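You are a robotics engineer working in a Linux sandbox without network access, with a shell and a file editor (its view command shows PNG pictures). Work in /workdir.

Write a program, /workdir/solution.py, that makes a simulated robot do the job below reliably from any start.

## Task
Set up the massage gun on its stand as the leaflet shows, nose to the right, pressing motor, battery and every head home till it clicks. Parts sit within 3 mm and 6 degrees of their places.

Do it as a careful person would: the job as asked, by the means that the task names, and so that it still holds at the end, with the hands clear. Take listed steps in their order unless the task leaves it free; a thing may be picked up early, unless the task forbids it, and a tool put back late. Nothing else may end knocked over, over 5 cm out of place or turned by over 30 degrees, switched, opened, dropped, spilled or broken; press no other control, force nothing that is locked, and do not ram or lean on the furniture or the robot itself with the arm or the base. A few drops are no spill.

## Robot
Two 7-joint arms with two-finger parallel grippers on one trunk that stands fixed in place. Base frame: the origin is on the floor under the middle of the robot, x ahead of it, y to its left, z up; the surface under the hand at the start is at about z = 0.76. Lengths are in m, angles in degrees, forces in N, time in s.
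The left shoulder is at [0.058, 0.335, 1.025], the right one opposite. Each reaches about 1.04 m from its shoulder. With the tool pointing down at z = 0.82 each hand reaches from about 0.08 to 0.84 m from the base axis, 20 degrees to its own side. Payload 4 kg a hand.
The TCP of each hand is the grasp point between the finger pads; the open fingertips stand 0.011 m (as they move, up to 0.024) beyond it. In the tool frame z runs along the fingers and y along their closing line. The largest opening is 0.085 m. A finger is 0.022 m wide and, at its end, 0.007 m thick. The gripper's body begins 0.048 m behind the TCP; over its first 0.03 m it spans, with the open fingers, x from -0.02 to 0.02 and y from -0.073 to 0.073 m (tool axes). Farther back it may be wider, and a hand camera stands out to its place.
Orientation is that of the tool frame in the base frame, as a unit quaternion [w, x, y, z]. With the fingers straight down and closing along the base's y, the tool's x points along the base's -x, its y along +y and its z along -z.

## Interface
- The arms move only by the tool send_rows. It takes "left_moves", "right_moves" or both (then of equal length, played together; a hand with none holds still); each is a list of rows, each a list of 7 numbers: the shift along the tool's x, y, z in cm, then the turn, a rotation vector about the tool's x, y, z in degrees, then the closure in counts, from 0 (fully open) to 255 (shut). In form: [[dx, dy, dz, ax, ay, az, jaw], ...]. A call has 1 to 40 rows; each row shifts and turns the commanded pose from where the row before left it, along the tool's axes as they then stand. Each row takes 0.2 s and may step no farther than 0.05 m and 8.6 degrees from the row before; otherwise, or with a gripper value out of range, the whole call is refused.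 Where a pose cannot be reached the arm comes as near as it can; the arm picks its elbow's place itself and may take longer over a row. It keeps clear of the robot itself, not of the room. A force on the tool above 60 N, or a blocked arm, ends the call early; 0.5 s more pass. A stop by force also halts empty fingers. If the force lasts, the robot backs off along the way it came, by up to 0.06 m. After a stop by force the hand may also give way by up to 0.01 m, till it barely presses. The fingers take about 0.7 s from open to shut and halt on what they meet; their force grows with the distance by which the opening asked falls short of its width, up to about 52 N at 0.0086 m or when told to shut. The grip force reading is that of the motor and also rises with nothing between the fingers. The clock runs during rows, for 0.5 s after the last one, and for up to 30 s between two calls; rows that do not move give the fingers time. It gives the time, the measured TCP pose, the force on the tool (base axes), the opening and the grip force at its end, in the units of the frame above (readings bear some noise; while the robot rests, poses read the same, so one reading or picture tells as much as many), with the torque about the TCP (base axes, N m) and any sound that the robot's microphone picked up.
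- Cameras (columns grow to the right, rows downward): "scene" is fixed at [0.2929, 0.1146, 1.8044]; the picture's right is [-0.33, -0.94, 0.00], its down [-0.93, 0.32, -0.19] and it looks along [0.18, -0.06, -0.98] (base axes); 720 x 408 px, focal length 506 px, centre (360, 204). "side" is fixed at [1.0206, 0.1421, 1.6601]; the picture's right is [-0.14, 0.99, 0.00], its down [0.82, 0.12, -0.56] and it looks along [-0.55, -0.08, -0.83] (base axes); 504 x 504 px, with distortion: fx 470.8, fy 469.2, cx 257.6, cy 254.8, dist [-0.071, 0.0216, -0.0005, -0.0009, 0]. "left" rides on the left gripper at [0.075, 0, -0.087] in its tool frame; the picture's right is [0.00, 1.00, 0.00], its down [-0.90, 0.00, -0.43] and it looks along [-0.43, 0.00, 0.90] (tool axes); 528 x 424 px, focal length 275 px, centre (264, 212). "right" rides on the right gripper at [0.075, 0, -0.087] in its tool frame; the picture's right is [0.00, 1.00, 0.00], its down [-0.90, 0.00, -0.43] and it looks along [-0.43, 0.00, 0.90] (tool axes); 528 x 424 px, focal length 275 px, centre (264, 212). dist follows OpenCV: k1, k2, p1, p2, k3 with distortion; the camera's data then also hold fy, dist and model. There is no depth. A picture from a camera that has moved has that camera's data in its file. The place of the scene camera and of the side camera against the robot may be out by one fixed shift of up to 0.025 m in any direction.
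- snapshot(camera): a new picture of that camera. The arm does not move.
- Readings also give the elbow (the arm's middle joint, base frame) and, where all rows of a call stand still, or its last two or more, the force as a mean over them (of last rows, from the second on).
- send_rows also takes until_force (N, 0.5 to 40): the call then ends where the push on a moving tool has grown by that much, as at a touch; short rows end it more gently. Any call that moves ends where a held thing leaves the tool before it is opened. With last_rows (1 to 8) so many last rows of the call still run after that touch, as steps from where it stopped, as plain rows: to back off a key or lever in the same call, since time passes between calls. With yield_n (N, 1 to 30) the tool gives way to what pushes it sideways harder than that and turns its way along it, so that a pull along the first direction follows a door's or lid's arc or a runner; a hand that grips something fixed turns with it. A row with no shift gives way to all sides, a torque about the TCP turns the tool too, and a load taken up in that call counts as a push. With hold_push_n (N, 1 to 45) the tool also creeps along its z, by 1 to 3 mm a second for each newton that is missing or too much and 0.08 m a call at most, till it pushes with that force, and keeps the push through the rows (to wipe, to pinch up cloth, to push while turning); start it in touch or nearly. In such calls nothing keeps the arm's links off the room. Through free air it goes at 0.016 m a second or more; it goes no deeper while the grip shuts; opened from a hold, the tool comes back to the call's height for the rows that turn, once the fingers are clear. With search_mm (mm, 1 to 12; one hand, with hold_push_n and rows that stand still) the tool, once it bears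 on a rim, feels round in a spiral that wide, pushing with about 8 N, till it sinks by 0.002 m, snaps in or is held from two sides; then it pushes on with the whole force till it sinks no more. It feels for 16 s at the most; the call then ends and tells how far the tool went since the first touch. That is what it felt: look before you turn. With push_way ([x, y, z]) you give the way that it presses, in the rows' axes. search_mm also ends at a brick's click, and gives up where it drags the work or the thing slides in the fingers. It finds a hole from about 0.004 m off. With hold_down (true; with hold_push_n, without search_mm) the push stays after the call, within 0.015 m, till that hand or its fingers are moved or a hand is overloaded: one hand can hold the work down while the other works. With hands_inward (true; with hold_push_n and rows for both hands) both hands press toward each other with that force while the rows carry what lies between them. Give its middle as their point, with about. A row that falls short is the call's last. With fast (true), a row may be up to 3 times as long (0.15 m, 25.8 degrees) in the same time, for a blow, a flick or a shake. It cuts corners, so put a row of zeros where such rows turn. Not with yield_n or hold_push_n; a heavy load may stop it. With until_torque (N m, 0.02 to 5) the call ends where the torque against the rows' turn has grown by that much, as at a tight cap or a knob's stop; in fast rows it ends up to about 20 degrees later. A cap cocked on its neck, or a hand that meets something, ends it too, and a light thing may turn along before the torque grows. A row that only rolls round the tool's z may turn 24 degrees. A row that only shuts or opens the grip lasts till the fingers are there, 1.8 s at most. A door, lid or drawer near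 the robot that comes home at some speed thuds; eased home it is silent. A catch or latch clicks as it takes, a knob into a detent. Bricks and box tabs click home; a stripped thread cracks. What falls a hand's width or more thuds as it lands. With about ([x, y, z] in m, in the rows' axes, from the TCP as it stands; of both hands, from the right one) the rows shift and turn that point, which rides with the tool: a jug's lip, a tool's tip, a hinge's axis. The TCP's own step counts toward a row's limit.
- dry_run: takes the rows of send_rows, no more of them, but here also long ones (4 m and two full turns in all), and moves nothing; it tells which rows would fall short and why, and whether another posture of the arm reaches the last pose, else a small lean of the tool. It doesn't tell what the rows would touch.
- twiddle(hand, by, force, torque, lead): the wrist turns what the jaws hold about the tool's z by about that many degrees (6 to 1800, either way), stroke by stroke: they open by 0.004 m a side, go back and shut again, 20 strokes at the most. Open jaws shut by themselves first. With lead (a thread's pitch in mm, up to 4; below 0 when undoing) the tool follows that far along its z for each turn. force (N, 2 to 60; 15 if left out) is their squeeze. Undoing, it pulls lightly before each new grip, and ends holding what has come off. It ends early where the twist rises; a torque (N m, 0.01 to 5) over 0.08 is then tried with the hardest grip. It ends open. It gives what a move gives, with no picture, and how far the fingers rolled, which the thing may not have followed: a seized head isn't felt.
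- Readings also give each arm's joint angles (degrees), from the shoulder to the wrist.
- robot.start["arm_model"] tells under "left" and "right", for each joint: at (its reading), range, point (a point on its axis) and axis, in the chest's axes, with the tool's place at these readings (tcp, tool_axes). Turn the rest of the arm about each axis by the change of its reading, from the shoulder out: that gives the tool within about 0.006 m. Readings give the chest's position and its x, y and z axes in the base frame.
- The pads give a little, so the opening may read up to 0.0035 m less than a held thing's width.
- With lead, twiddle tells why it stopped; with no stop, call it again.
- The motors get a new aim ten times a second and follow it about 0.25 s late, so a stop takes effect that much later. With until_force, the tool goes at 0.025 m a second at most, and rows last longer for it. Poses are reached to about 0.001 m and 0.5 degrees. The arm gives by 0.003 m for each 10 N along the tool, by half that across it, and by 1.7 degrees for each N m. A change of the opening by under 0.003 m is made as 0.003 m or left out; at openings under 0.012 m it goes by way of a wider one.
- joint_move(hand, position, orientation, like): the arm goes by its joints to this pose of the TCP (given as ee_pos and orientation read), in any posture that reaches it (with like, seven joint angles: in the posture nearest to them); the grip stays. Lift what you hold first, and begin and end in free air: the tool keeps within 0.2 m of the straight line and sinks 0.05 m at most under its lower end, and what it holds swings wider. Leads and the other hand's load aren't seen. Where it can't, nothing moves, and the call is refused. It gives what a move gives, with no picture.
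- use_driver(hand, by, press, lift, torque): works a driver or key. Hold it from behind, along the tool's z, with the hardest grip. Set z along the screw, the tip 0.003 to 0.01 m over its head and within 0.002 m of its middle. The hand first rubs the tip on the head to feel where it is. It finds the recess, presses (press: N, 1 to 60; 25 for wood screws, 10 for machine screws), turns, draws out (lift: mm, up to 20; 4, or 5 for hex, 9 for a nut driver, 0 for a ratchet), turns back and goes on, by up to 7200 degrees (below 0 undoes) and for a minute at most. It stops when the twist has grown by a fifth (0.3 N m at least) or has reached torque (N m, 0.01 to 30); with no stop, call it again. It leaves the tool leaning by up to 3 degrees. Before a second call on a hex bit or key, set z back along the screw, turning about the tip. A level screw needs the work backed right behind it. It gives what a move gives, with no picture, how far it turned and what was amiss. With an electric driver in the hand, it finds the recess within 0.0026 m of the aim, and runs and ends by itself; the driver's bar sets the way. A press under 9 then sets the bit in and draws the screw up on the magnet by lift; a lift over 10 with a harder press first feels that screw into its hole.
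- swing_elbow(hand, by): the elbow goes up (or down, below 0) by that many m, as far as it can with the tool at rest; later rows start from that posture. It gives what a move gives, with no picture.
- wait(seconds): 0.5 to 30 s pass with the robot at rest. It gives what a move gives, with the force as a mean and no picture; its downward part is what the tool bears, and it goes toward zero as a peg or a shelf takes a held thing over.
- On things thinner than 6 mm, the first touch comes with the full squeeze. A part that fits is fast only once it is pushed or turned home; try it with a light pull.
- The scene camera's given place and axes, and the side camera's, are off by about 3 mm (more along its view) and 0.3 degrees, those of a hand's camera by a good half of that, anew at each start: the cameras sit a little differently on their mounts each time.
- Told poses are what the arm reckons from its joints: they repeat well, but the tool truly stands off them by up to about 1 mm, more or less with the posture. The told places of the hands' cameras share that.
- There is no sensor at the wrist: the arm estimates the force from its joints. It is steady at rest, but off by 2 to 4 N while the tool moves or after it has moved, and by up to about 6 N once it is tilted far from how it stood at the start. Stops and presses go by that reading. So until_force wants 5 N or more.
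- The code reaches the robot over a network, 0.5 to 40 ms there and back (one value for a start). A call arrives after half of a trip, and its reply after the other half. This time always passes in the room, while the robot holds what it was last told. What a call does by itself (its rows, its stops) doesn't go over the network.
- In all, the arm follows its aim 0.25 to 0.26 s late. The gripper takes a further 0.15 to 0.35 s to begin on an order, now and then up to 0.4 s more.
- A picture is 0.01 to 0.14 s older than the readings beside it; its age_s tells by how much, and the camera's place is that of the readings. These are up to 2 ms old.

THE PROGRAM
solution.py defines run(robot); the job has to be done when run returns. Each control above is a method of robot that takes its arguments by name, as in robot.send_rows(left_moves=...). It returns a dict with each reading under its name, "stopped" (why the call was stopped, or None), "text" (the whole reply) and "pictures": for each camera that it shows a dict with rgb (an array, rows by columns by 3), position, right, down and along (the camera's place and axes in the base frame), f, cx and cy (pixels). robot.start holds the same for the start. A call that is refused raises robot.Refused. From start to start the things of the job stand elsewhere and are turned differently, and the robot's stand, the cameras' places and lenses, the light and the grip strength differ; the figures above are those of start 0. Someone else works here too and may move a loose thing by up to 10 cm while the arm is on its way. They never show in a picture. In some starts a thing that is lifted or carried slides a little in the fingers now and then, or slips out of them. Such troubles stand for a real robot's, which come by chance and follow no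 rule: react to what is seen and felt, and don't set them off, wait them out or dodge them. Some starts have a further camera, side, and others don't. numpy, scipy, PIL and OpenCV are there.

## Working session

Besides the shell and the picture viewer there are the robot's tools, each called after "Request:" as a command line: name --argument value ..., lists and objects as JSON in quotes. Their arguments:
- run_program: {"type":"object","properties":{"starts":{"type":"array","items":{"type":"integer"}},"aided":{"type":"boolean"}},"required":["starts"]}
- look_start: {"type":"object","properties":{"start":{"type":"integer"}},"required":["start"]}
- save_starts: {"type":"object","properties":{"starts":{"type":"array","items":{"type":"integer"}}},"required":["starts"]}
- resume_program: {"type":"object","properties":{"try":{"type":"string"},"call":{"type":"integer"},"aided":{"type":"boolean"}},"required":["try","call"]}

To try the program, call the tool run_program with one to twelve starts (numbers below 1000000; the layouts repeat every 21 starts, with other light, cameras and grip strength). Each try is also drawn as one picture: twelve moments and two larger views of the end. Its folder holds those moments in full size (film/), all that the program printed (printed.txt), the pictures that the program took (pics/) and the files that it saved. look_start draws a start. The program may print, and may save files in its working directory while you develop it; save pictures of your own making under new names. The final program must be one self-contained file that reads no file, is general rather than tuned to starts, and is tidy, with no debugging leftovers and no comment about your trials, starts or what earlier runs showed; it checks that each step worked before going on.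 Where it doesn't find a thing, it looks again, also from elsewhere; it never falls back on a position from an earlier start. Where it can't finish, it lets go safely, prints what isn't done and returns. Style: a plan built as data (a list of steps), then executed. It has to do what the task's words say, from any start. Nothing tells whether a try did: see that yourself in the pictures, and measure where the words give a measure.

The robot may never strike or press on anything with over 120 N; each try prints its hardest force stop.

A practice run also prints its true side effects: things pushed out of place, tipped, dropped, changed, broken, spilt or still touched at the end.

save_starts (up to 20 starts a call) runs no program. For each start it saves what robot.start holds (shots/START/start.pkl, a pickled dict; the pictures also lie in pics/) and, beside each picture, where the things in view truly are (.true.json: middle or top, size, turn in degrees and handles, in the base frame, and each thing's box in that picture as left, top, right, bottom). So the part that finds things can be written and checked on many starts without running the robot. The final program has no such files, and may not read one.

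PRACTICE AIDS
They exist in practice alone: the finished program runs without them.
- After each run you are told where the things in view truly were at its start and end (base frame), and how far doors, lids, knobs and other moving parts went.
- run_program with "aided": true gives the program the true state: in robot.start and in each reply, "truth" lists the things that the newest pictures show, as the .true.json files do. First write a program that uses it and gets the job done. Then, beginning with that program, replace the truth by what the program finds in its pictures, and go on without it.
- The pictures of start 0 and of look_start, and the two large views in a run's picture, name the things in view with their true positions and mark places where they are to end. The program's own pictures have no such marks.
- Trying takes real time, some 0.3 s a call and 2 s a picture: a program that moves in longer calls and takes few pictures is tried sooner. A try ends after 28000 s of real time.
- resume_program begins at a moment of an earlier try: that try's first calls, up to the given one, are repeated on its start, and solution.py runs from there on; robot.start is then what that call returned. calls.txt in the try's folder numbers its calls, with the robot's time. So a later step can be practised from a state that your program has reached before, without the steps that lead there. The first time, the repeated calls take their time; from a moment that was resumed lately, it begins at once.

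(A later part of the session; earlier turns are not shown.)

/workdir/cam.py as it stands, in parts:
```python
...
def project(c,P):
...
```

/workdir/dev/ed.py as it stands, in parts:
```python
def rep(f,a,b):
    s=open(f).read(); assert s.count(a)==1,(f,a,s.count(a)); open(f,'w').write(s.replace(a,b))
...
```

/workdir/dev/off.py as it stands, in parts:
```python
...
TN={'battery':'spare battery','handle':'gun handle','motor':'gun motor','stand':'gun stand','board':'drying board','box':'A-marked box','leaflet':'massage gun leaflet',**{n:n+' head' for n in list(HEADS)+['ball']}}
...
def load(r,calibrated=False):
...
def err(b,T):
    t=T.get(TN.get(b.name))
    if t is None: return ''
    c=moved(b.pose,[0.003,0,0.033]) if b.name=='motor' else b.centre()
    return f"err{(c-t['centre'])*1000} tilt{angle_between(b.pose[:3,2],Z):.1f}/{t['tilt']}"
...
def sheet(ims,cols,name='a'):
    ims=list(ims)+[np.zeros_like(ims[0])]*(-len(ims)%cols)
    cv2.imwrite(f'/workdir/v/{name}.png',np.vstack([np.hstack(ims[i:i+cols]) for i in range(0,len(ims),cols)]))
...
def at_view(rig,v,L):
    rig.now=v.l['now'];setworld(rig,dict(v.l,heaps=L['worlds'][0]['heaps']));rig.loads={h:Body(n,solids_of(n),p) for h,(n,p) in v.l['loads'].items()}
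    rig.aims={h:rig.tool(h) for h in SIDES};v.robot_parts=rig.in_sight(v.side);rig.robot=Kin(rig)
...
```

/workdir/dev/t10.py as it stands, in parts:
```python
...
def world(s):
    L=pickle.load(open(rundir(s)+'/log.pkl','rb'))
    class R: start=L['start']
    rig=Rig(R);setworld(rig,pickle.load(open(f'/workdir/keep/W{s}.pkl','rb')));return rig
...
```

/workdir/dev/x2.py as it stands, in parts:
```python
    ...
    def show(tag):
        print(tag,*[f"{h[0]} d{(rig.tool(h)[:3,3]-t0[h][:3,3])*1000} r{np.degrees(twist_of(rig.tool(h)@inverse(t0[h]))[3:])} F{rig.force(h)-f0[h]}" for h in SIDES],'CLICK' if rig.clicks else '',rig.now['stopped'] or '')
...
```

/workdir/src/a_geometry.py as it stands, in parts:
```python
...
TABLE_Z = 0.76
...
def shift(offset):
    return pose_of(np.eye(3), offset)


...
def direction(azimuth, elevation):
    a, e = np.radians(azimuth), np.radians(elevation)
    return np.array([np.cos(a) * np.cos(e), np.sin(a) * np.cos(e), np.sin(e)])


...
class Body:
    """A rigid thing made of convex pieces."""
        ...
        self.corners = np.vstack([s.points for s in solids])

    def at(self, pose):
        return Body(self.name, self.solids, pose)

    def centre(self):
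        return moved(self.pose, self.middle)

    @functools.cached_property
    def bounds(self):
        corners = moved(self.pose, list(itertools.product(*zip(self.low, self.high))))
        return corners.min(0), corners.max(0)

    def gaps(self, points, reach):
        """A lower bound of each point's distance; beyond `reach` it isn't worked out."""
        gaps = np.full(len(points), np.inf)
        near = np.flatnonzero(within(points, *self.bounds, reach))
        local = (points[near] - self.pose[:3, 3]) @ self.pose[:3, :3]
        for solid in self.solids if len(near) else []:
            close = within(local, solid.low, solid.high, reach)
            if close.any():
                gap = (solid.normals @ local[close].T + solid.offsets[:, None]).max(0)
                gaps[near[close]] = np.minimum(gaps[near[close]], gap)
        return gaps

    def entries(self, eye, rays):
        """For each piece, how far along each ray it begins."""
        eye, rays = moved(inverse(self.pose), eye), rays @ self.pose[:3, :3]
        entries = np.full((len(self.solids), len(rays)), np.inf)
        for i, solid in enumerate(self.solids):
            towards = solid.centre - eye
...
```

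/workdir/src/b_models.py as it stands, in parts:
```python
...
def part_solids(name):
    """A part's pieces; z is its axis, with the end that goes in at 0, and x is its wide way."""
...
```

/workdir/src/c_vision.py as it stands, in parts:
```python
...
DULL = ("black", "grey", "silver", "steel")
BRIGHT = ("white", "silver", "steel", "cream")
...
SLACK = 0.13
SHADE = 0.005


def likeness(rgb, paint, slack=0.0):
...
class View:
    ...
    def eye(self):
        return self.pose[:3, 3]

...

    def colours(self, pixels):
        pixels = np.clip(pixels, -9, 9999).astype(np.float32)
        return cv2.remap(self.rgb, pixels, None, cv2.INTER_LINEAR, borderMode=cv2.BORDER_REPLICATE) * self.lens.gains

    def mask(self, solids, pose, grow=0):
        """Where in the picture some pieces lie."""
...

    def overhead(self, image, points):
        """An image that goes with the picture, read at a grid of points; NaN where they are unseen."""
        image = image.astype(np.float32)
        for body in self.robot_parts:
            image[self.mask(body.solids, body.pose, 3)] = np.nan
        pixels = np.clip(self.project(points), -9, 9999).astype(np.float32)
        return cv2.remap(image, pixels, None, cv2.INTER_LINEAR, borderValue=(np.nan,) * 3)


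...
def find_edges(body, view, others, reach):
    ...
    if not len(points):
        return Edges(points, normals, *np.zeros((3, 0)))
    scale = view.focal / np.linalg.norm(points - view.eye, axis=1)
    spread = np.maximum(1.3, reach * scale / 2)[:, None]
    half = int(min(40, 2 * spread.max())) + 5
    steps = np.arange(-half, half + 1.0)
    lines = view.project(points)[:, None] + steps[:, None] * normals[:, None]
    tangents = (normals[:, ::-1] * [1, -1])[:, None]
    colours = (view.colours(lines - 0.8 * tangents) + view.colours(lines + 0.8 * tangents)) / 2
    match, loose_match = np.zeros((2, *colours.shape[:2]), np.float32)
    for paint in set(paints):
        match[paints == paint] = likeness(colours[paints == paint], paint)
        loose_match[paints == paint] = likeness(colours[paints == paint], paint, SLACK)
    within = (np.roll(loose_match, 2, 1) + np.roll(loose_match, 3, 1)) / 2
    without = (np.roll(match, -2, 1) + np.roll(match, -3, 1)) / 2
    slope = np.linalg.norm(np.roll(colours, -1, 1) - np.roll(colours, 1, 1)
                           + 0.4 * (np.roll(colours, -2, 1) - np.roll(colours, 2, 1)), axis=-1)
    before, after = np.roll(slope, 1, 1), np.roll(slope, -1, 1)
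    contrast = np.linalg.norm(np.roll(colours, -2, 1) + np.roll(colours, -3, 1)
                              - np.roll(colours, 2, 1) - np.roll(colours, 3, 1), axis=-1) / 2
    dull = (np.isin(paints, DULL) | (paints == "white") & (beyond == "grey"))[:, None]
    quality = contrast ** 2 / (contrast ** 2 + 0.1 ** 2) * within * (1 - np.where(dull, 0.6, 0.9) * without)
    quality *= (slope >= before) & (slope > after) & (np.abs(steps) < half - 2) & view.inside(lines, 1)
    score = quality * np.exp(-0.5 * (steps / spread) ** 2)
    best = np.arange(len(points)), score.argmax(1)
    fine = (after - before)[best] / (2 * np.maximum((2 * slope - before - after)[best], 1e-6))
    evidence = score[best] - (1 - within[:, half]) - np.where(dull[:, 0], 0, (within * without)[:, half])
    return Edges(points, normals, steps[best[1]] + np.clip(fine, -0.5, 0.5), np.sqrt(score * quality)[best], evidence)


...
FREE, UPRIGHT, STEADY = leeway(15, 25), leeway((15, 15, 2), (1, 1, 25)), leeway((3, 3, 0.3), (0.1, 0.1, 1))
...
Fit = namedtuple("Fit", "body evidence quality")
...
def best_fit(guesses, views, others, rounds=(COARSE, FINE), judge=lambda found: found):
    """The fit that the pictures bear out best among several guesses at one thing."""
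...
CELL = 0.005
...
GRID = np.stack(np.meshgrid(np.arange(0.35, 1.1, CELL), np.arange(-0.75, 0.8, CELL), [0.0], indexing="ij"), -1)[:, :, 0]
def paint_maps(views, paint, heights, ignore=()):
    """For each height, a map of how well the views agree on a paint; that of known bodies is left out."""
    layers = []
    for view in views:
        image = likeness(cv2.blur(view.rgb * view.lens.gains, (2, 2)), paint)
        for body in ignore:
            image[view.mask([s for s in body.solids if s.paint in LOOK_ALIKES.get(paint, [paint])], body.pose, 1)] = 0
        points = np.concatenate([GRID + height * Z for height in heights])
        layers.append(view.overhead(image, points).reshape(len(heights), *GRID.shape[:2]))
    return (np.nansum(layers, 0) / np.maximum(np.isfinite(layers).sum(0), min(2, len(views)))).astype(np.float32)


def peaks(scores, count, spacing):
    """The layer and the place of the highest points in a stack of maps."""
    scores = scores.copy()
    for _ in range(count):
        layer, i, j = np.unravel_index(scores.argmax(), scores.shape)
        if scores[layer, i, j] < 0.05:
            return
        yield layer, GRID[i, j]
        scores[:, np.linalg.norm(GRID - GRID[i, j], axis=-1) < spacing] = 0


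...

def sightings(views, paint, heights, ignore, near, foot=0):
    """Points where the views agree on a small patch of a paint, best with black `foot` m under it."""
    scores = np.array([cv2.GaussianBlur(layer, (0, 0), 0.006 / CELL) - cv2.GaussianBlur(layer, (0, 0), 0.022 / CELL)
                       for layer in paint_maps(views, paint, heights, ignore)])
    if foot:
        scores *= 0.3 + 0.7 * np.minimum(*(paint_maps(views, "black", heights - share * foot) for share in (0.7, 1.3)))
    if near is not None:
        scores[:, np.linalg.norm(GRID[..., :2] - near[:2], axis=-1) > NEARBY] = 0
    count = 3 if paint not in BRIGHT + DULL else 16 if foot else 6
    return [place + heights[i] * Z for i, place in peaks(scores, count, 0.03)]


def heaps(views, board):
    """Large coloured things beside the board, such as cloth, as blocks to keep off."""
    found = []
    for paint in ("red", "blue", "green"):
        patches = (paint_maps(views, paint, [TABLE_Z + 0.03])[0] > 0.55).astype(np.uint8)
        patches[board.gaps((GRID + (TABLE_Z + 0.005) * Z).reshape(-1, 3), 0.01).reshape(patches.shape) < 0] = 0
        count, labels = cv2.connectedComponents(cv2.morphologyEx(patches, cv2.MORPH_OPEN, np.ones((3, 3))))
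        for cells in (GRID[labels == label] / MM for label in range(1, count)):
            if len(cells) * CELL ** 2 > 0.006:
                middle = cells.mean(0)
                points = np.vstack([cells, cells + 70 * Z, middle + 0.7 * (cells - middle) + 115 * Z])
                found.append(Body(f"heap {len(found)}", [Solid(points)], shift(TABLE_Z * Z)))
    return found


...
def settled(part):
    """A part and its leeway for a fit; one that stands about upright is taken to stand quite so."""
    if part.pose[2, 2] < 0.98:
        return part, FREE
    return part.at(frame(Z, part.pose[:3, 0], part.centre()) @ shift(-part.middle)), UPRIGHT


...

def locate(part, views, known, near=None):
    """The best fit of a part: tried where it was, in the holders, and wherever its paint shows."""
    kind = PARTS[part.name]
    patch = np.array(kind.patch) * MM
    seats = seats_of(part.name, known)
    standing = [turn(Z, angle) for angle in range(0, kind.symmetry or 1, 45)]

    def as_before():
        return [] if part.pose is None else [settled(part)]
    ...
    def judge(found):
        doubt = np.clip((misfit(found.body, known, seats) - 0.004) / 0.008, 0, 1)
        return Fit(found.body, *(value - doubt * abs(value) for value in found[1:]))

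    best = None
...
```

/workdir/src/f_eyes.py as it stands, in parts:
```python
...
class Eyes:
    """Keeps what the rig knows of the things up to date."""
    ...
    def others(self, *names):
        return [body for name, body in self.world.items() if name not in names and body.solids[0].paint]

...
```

View /workdir/v/a.png

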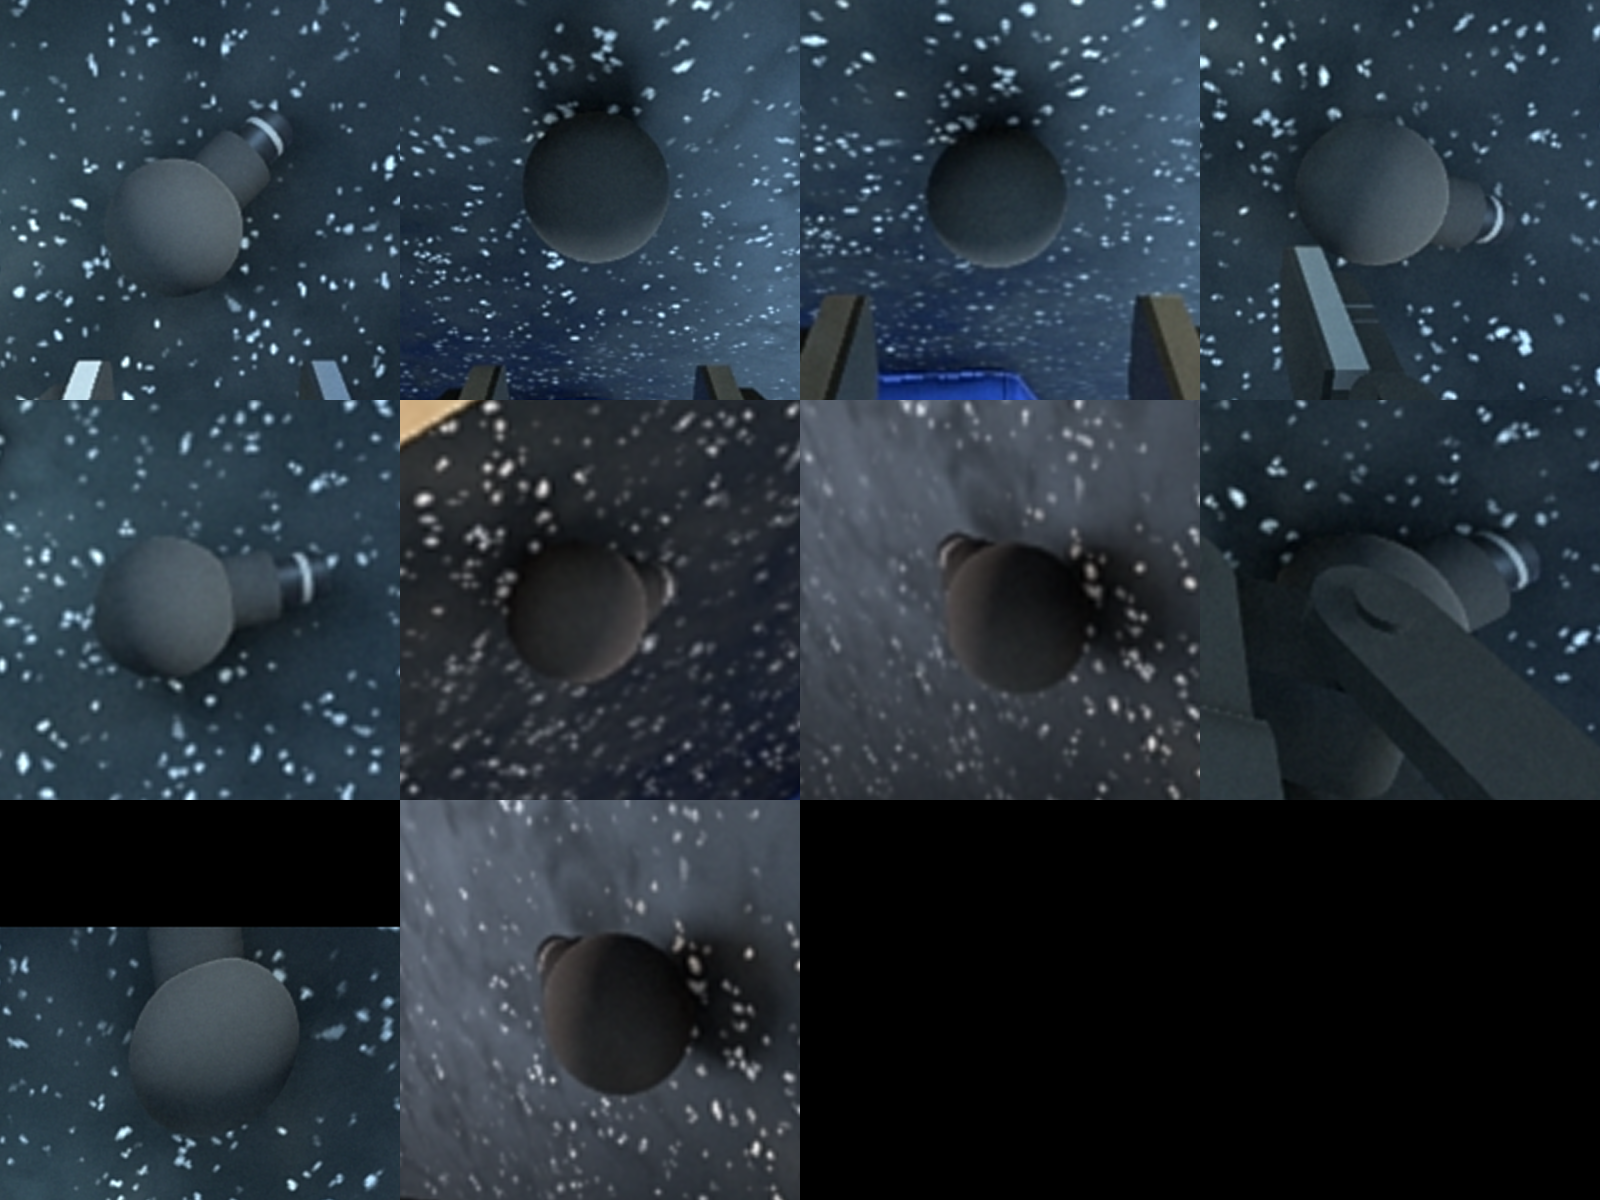

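```bash
cd /workdir; cp -r src src_bak4; cat dev/ed.py; cat > /tmp/e1.py <<'E'
exec(open('dev/ed.py').read())
rep(C,'''    def colours(self, pixels):
        pixels = np.clip(pixels, -9, 9999).astype(np.float32)
        return cv2.remap(self.rgb, pixels, None, cv2.INTER_LINEAR, borderMode=cv2.BORDER_REPLICATE) * self.lens.gains
''','''    @functools.cached_property
    def plain(self):
        """The picture without small bright spots, such as the table's specks."""
        return cv2.morphologyEx(self.rgb, cv2.MORPH_OPEN, cv2.getStructuringElement(cv2.MORPH_ELLIPSE, (9, 9)))

    @functools.cached_property
    def specks(self):
        """Where there are bright spots on a dark ground; NaN where the robot is in the way."""
        ground = self.plain.max(-1)
        return self.without_robot(((self.rgb - self.plain).min(-1) > 0.07 + 0.15 * ground) & (ground < 0.55))

    def colours(self, pixels, plain=False):
        pixels, image = np.clip(pixels, -9, 9999).astype(np.float32), self.plain if plain else self.rgb
        return cv2.remap(image, pixels, None, cv2.INTER_LINEAR, borderMode=cv2.BORDER_REPLICATE) * self.lens.gains
''')
rep(C,'''    def overhead(self, image, points):
        """An image that goes with the picture, read at a grid of points; NaN where they are unseen."""
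        image = image.astype(np.float32)
        for body in self.robot_parts:
            image[self.mask(body.solids, body.pose, 3)] = np.nan
        pixels = np.clip(self.project(points), -9, 9999).astype(np.float32)
        return cv2.remap(image, pixels, None, cv2.INTER_LINEAR, borderValue=(np.nan,) * 3)
''','''    def without_robot(self, image):
        image = image.astype(np.float32)
        for body in self.robot_parts:
            image[self.mask(body.solids, body.pose, 3)] = np.nan
        return image

    def overhead(self, image, points):
        """An image that goes with the picture, read at a grid of points; NaN where they are unseen."""
        pixels = np.clip(self.project(points), -9, 9999).astype(np.float32)
        return cv2.remap(self.without_robot(image), pixels, None, cv2.INTER_LINEAR, borderValue=(np.nan,) * 3)
''')
rep(C,'''    colours = (view.colours(lines - 0.8 * tangents) + view.colours(lines + 0.8 * tangents)) / 2
''','''    colours = (view.colours(lines - 0.8 * tangents) + view.colours(lines + 0.8 * tangents)) / 2
    on_table = (paints == "black") & np.equal(beyond, None)
    if on_table.any():
        colours[on_table] = np.mean([view.colours((lines + step * tangents)[on_table], True) for step in (-2, 0, 2)], 0)
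''')
rep(C,'''    quality = contrast ** 2 / (contrast ** 2 + 0.1 ** 2) * within * (1 - np.where(dull, 0.6, 0.9) * without)
''','''    faint, doubt = np.where(on_table[:, None], [[[FAINT]], [[DOUBT]]], [np.full(dull.shape, 0.1), np.where(dull, 0.6, 0.9)])
    quality = contrast ** 2 / (contrast ** 2 + faint ** 2) * within * (1 - doubt * without)
''')
rep(C,'SHADE = 0.005\n','SHADE = 0.005\nFAINT, DOUBT = 0.06, 0.3\n')
rep(C,'''def locate(part''','''def speckled(part, views):
    """The share of a part's black body through which the table's specks seem to show."""
    pieces = [solid for solid in part.solids if solid.paint == "black" and np.ptp(solid.points, axis=0).min() > 0.02]
    seen = np.concatenate([view.specks[cv2.erode(np.uint8(view.mask(pieces, part.pose)), np.ones((5, 5))) > 0]
                           for view in views])
    return np.nansum(seen) / max(np.isfinite(seen).sum(), 1)


def locate(part''')
E
python3 /tmp/e1.py; cat > dev/t26.py <<'E'
exec(open('/workdir/dev/off.py').read())
rig,V,L=load('018_start10',True)
vs=[v for v in V if 484<v.l['call']<520]
t=vs[0].l['truth']['ball head']
for v in vs: at_view(rig,v,L)
at_view(rig,vs[0],L);e=Eyes(rig);ball=rig.world['ball'];print(err(ball,vs[0].l['truth']))
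rnd=np.random.default_rng(0)
for FAINT,DOUBT in ((0.1,0.6),(0.06,0.3),(0.04,0.3),(0.04,0.0)):
  print(FAINT,DOUBT)
  for views in (vs[:2],vs[2:4],vs[4:7]):
    f=best_fit([(ball,FREE)],views,e.others('ball'))
    fs=[best_fit([(ball.at(shift(0.08*direction(a,0))@ball.pose),FREE)],views,e.others('ball')) for a in range(0,360,45)]
    print(f"  q{f.quality:.2f} s{speckled(f.body,views):.3f}",err(f.body,vs[0].l['truth']),' '.join(f"{g.quality:.2f}/{speckled(g.body,views):.3f}" for g in fs))
E
OMP_NUM_THREADS=1 python3 dev/t26.py
```

```text
def rep(f,a,b):
    s=open(f).read(); assert s.count(a)==1,(f,a,s.count(a)); open(f,'w').write(s.replace(a,b))
def between(f,a,b,new):
    s=open(f).read(); i=s.index(a); j=s.index(b,i) if b else len(s); open(f,'w').write(s[:i]+new+s[j:])
A,B,C,D,G,F,J=['/workdir/src/'+n+'.py' for n in ('a_geometry','b_models','c_vision','d_rig','e_grasp','f_eyes','g_job')]
err[-0.84 -0.58 -0.17] tilt73.2/74
0.1 0.6
  q0.17 s0.000 err[ 1.48 -1.03  0.03] tilt70.2/74 -0.10/0.075 0.00/0.059 0.08/0.067 0.07/0.075 -0.03/0.078 -0.41/0.098 -0.32/0.084 -0.13/0.056
  q0.19 s0.001 err[ 0.95 -0.07 -1.56] tilt60.8/74 -0.05/0.080 -0.09/0.054 0.04/0.070 0.01/0.097 -0.11/0.099 -0.32/0.111 -0.54/0.071 -0.14/0.041
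  q0.15 s0.000 err[ 1.66 -1.42 -0.14] tilt71.1/74 -0.07/0.081 -0.00/0.073 0.07/0.097 0.05/0.129 0.01/0.077 0.03/0.060 -0.08/0.079 -0.06/0.042
0.06 0.3
  q0.38 s0.000 err[ 1.43 -0.63  0.59] tilt70.9/74 -0.06/0.076 0.04/0.053 0.13/0.066 0.12/0.075 -0.09/0.083 -0.36/0.090 -0.26/0.079 -0.10/0.055
  q0.39 s0.001 err[ 0.97  0.19 -1.56] tilt60.6/74 -0.01/0.081 -0.12/0.063 0.09/0.079 0.01/0.086 -0.10/0.098 -0.31/0.113 -0.53/0.080 -0.12/0.041
  q0.35 s0.000 err[ 1.45 -1.4  -0.16] tilt71.3/74 -0.04/0.081 0.01/0.067 0.03/0.109 0.11/0.134 0.06/0.075 0.08/0.060 -0.04/0.080 -0.02/0.044
0.04 0.3
  q0.44 s0.000 err[ 1.38 -0.48  0.86] tilt71.4/74 -0.01/0.073 0.07/0.052 0.16/0.066 0.14/0.075 -0.06/0.083 -0.30/0.092 -0.23/0.078 -0.07/0.057
  q0.45 s0.001 err[ 0.95  0.25 -1.52] tilt60.6/74 0.03/0.080 -0.09/0.064 0.12/0.077 0.06/0.086 -0.08/0.099 -0.29/0.112 -0.52/0.083 -0.09/0.041
  q0.41 s0.000 err[ 1.31 -1.41 -0.07] tilt71.2/74 -0.02/0.081 0.05/0.068 0.05/0.119 0.15/0.134 0.09/0.076 0.12/0.060 0.00/0.080 -0.01/0.052
0.04 0.0
  q0.59 s0.000 err[ 0.83  0.05 -0.69] tilt64.4/74 0.00/0.074 0.12/0.051 0.19/0.066 0.16/0.074 -0.04/0.084 -0.28/0.095 -0.20/0.080 -0.06/0.055
  q0.60 s0.001 err[ 0.92  0.28 -1.55] tilt60.7/74 0.03/0.080 -0.07/0.063 0.15/0.077 0.10/0.088 -0.07/0.098 -0.27/0.113 -0.50/0.084 -0.07/0.043
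  q0.59 s0.000 err[ 1.2  -1.42 -0.09] tilt71.6/74 0.00/0.081 0.08/0.068 0.10/0.111 0.18/0.115 0.13/0.074 0.15/0.062 0.03/0.081 0.02/0.044
```

```bash
cd /workdir; cat > /tmp/e2.py <<'E'
exec(open('dev/ed.py').read())
rep(C,'FAINT, DOUBT = 0.06, 0.3\n','')
rep(C,'''    faint, doubt = np.where(on_table[:, None], [[[FAINT]], [[DOUBT]]], [np.full(dull.shape, 0.1), np.where(dull, 0.6, 0.9)])
''','''    faint, doubt = np.where(on_table[:, None], 0.06, 0.1), np.select([on_table[:, None], dull], [0.3, 0.6], 0.9)
''')
rep(C,'''        return Fit(found.body, *(value - doubt * abs(value) for value in found[1:]))
''','''        doubt += np.clip((speckled(found.body, views) - 0.015) / 0.02, 0, 1.5)
        return Fit(found.body, *(value - doubt * abs(value) for value in found[1:]))
''')
rep(C,'''        for body in ignore:
            image[''','''        if paint == "black":
            image *= np.clip(1 - 15 * cv2.GaussianBlur(np.nan_to_num(view.specks), (0, 0), 3), 0, 1)
        for body in ignore:
            image[''')
E
python3 /tmp/e2.py; cat > dev/t27.py <<'E'
exec(open('/workdir/dev/off.py').read())
# speck share at believed poses of dark parts; and searches for the ball
for run in ('018_start0','018_start2','018_start4','018_start5','018_start8','018_start10'):
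  rig,V,L=load(run,True);out=[]
  for a,b in zip(V,V[1:]):
    n=a.tag.split()[-1]
    if a.tag==b.tag and a.tag.startswith('inspect') and n in('ball','handle','battery','motor') and n in a.l['world']:
        at_view(rig,a,L);at_view(rig,b,L)
        if n not in rig.world: continue
        p=rig.world[n];t=a.l['truth'][TN[n]]
        if np.linalg.norm(p.centre()-t['centre'])>0.02: continue
        f=best_fit([settled(p)],[a,b],Eyes(rig).others(n));out.append(f"{n[:3]} q{f.quality:.2f} s{speckled(f.body,[a,b]):.3f}")
  print(run,' | '.join(out))
print([(v.l['call'],v.tag[:3],round(v.eye[2],2)) for v in V if 490<v.l['call']<640])
E
OMP_NUM_THREADS=1 python3 dev/t27.py
```

```text
018_start0 bat q0.84 s0.000 | han q0.47 s0.001 | mot q0.26 s0.000 | bal q0.79 s0.000
018_start2 bat q0.58 s0.000 | han q0.36 s0.000 | han q0.37 s0.000 | han q0.38 s0.000 | han q0.37 s0.000 | han q0.37 s0.000 | han q0.36 s0.000 | han q0.37 s0.000 | han q0.37 s0.000 | han q0.37 s0.000 | han q0.36 s0.000 | han q0.36 s0.000 | han q0.37 s0.000 | han q0.38 s0.002 | mot q0.40 s0.000 | bal q0.60 s0.000
018_start4 bat q0.49 s0.000 | bat q0.55 s0.000 | han q0.46 s0.000 | mot q0.37 s0.000 | bal q0.53 s0.000
018_start5 bat q0.71 s0.000
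018_start8 bat q0.53 s0.030 | bat q0.51 s0.015 | bat q0.47 s0.000 | han q0.47 s0.001 | mot q0.47 s0.000 | bal q0.71 s0.000 | bal q0.61 s0.000
018_start10 bat q0.54 s0.000 | bat q0.65 s0.000 | bat q0.55 s0.000 | bat q0.48 s0.000 | bat q0.42 s0.000 | han q0.43 s0.000 | mot q0.37 s0.000 | bal q0.59 s0.000 | bal q0.38 s0.000
[(491, 'ins', np.float64(0.89)), (495, 'ins', np.float64(0.97)), (498, 'ins', np.float64(1.1)), (501, 'ins', np.float64(0.99)), (505, 'ins', np.float64(0.99)), (508, 'ins', np.float64(0.98)), (511, 'ins', np.float64(0.9)), (515, 'ins', np.float64(0.95)), (518, 'ins', np.float64(0.96)), (521, 'ins', np.float64(1.26)), (524, 'ins', np.float64(1.25)), (527, 'ins', np.float64(1.23)), (530, 'ins', np.float64(1.26)), (533, 'ins', np.float64(1.26)), (536, 'ins', np.float64(1.16)), (539, 'ins', np.float64(0.94)), (543, 'ins', np.float64(0.97)), (546, 'ins', np.float64(0.97)), (550, 'ins', np.float64(0.99)), (554, 'ins', np.float64(1.01)), (558, 'ins', np.float64(0.98)), (561, 'ins', np.float64(1.01)), (565, 'ins', np.float64(0.93)), (568, 'ins', np.float64(0.97)), (571, 'ins', np.float64(0.92)), (574, 'ins', np.float64(1.05)), (578, 'ins', np.float64(0.99)), (582, 'ins', np.float64(0.99)), (585, 'ins', np.float64(0.94)), (590, 'ins', np.float64(0.97)), (593, 'ins', np.float64(0.97)), (596, 'ins', np.float64(0.94)), (599, 'ins', np.float64(1.24)), (602, 'ins', np.float64(1.28)), (605, 'ins', np.float64(1.21)), (608, 'ins', np.float64(1.19)), (611, 'ins', np.float64(1.24)), (615, 'ins', np.float64(1.2)), (618, 'ins', np.float64(0.95)), (621, 'ins', np.float64(0.89)), (624, 'ins', np.float64(0.93)), (627, 'ins', np.float64(0.96)), (635, 'gra', np.float64(0.96))]
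```

```bash
cd /workdir; cat > /tmp/e2.py <<'E'
exec(open('dev/ed.py').read())
rep(C,'''        doubt += np.clip((speckled(found.body, views) - 0.015) / 0.02, 0, 1.5)
''','''        if kind.paint in DULL:
            doubt += np.clip((speckled(found.body, views) - 0.015) / 0.02, 0, 1.5)
''')
E
python3 /tmp/e2.py; cat > dev/t28.py <<'E'
exec(open('/workdir/dev/off.py').read())
rig,V,L=load('018_start10',True)
for lo,hi,near in ((484,489,1),(497,506,1),(520,537,0),(598,616,0)):
    vs=[v for v in V if lo<v.l['call']<hi]
    for v in vs: at_view(rig,v,L)
    e=Eyes(rig);t=time.time();T=vs[0].l['truth'];c=np.array(T['ball head']['centre'])
    f=locate(Body('ball',part_solids('ball')),vs,e.others('ball'),c+[0.03,0.04,0] if near else None)
    print(lo,f"q{f.quality:.2f}",err(f.body,T),f'{time.time()-t:.0f}s',[round(np.linalg.norm(p-c)*1000) for p in sightings(vs,'black',TABLE_Z+np.arange(0.012,0.085,0.009),e.others('ball'),c if near else None)])
E
OMP_NUM_THREADS=1 python3 dev/t28.py
```

```text
484 q0.38 err[ 1.42 -0.64  0.59] tilt71.0/74 4s [135, 80, 127, 31, 123, 95]
497 q0.35 err[ 1.44 -1.39 -0.16] tilt71.2/74 5s [20, 143, 163, 150, 163, 130]
520 q-0.00 err[ 58.83 870.64  51.68] tilt76.2/74 5s [645, 831, 747, 871, 541, 855]
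598 q-0.00 err[ 86.89 939.85  63.32] tilt77.2/74 8s [798, 648, 746, 831, 951, 899]
```

```bash
cd /workdir; cat > dev/t29.py <<'E'
exec(open('/workdir/dev/off.py').read())
rig,V,L=load('018_start10',True)
vs=[v for v in V if 520<v.l['call']<537]
for v in vs: at_view(rig,v,L)
e=Eyes(rig);T=vs[0].l['truth'];c=np.array(T['ball head']['centre'])
m=paint_maps(vs,'black',np.array([TABLE_Z+0.023]),e.others('ball'))[0]
s=cv2.GaussianBlur(m,(0,0),0.006/CELL)-cv2.GaussianBlur(m,(0,0),0.022/CELL)
rgb=np.nan_to_num(np.nanmean([v.overhead(v.rgb,GRID+(TABLE_Z+0.01)*Z) for v in vs],0))
ims=[cv2.resize(np.uint8(np.clip(x,0,1)*255)[::-1,::-1],None,fx=3,fy=3) for x in (np.dstack([m]*3),np.dstack([s*2]*3),rgb[:,:,::-1]*1.3)]
sheet(ims,1)
E
OMP_NUM_THREADS=1 python3 dev/t29.py 2>&1 | grep -v -i warn
```

```text
  rgb=np.nan_to_num(np.nanmean([v.overhead(v.rgb,GRID+(TABLE_Z+0.01)*Z) for v in vs],0))
```

View /workdir/v/a.png

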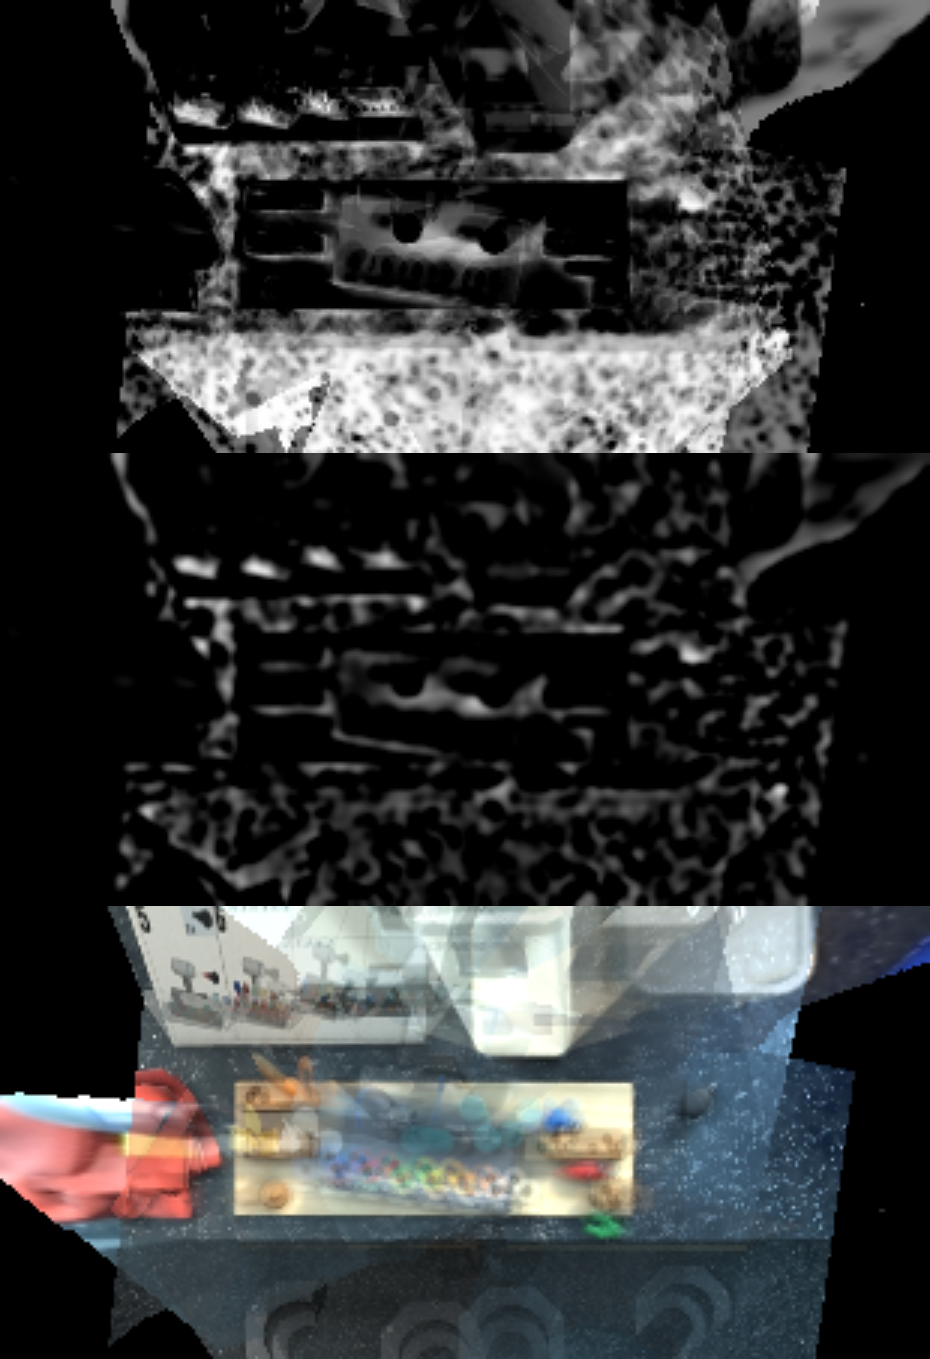

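```bash
cd /workdir; cat > /tmp/e2.py <<'E'
exec(open('dev/ed.py').read())
rep(C,'''    count = 3 if paint not in BRIGHT + DULL else 16 if foot else 6
''','''    for body in ignore:
        if body.name in ("box", "leaflet"):
            scores[:, covered(body)] = 0
    count = 3 if paint not in BRIGHT + DULL else 16 if foot else 8
''')
rep(C,'''def peaks(scores''','''def covered(body):
    """The cells of a map on which a body stands."""
    return body.gaps((GRID + (TABLE_Z + 0.005) * Z).reshape(-1, 3), 0.01).reshape(GRID.shape[:2]) < 0


def peaks(scores''')
rep(C,'''        patches[board.gaps((GRID + (TABLE_Z + 0.005) * Z).reshape(-1, 3), 0.01).reshape(patches.shape) < 0] = 0
''','''        patches[covered(board)] = 0
''')
E
python3 /tmp/e2.py; OMP_NUM_THREADS=1 python3 dev/t28.py
```

```text
484 q0.38 err[ 1.42 -0.64  0.59] tilt71.0/74 8s [135, 80, 127, 31, 123, 95, 110, 96]
497 q0.35 err[ 1.44 -1.39 -0.16] tilt71.2/74 6s [20, 143, 163, 150, 163, 130, 49, 86]
520 q0.43 err[ 0.09 -0.51 -0.1 ] tilt70.3/74 9s [831, 871, 24, 642, 473, 293, 729, 390]
598 q-0.02 err[ -6.58 725.64  68.96] tilt15.4/74 9s [798, 831, 647, 951, 899, 369, 943, 734]
```

```bash
cd /workdir; cat > /tmp/e2.py <<'E'
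exec(open('dev/ed.py').read())
rep(C,'''    scores = np.array([cv2.GaussianBlur(layer, (0, 0), 0.006 / CELL) - cv2.GaussianBlur(layer, (0, 0), 0.022 / CELL)
                       for layer in paint_maps(views, paint, heights, ignore)])
''','''    scores = np.array([spots(layer, paint == "black") for layer in paint_maps(views, paint, heights, ignore)])
''')
rep(C,'''def sightings(''','''def spots(layer, round_ones):
    """How much each cell of a map stands out from its surroundings, or from those on any side."""
    if not round_ones:
        return cv2.GaussianBlur(layer, (0, 0), 0.006 / CELL) - cv2.GaussianBlur(layer, (0, 0), 0.022 / CELL)
    layer = cv2.GaussianBlur(layer, (0, 0), 0.009 / CELL)
    steps = [np.round(0.04 / CELL * direction(azimuth, 0)[:2]).astype(int) for azimuth in range(0, 180, 30)]
    return layer - np.max([np.roll(layer, step, (0, 1)) + np.roll(layer, -step, (0, 1)) for step in steps], axis=0) / 2


def sightings(''')
E
python3 /tmp/e2.py; OMP_NUM_THREADS=1 python3 dev/t28.py
```

```text
484 q0.38 err[ 1.43 -0.67  0.65] tilt71.2/74 5s [21, 122, 84, 125, 120, 117, 30, 87]
497 q0.35 err[ 1.39 -1.38 -0.13] tilt71.1/74 6s [17, 21, 168, 97, 129, 161, 147, 91]
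520 q0.43 err[ 0.09 -0.51 -0.1 ] tilt70.3/74 9s [295, 364, 24, 818, 445, 642, 729, 335]
598 q0.41 err[ 0.63 -0.63  0.83] tilt70.2/74 9s [445, 359, 941, 647, 24, 533, 303, 803]
```

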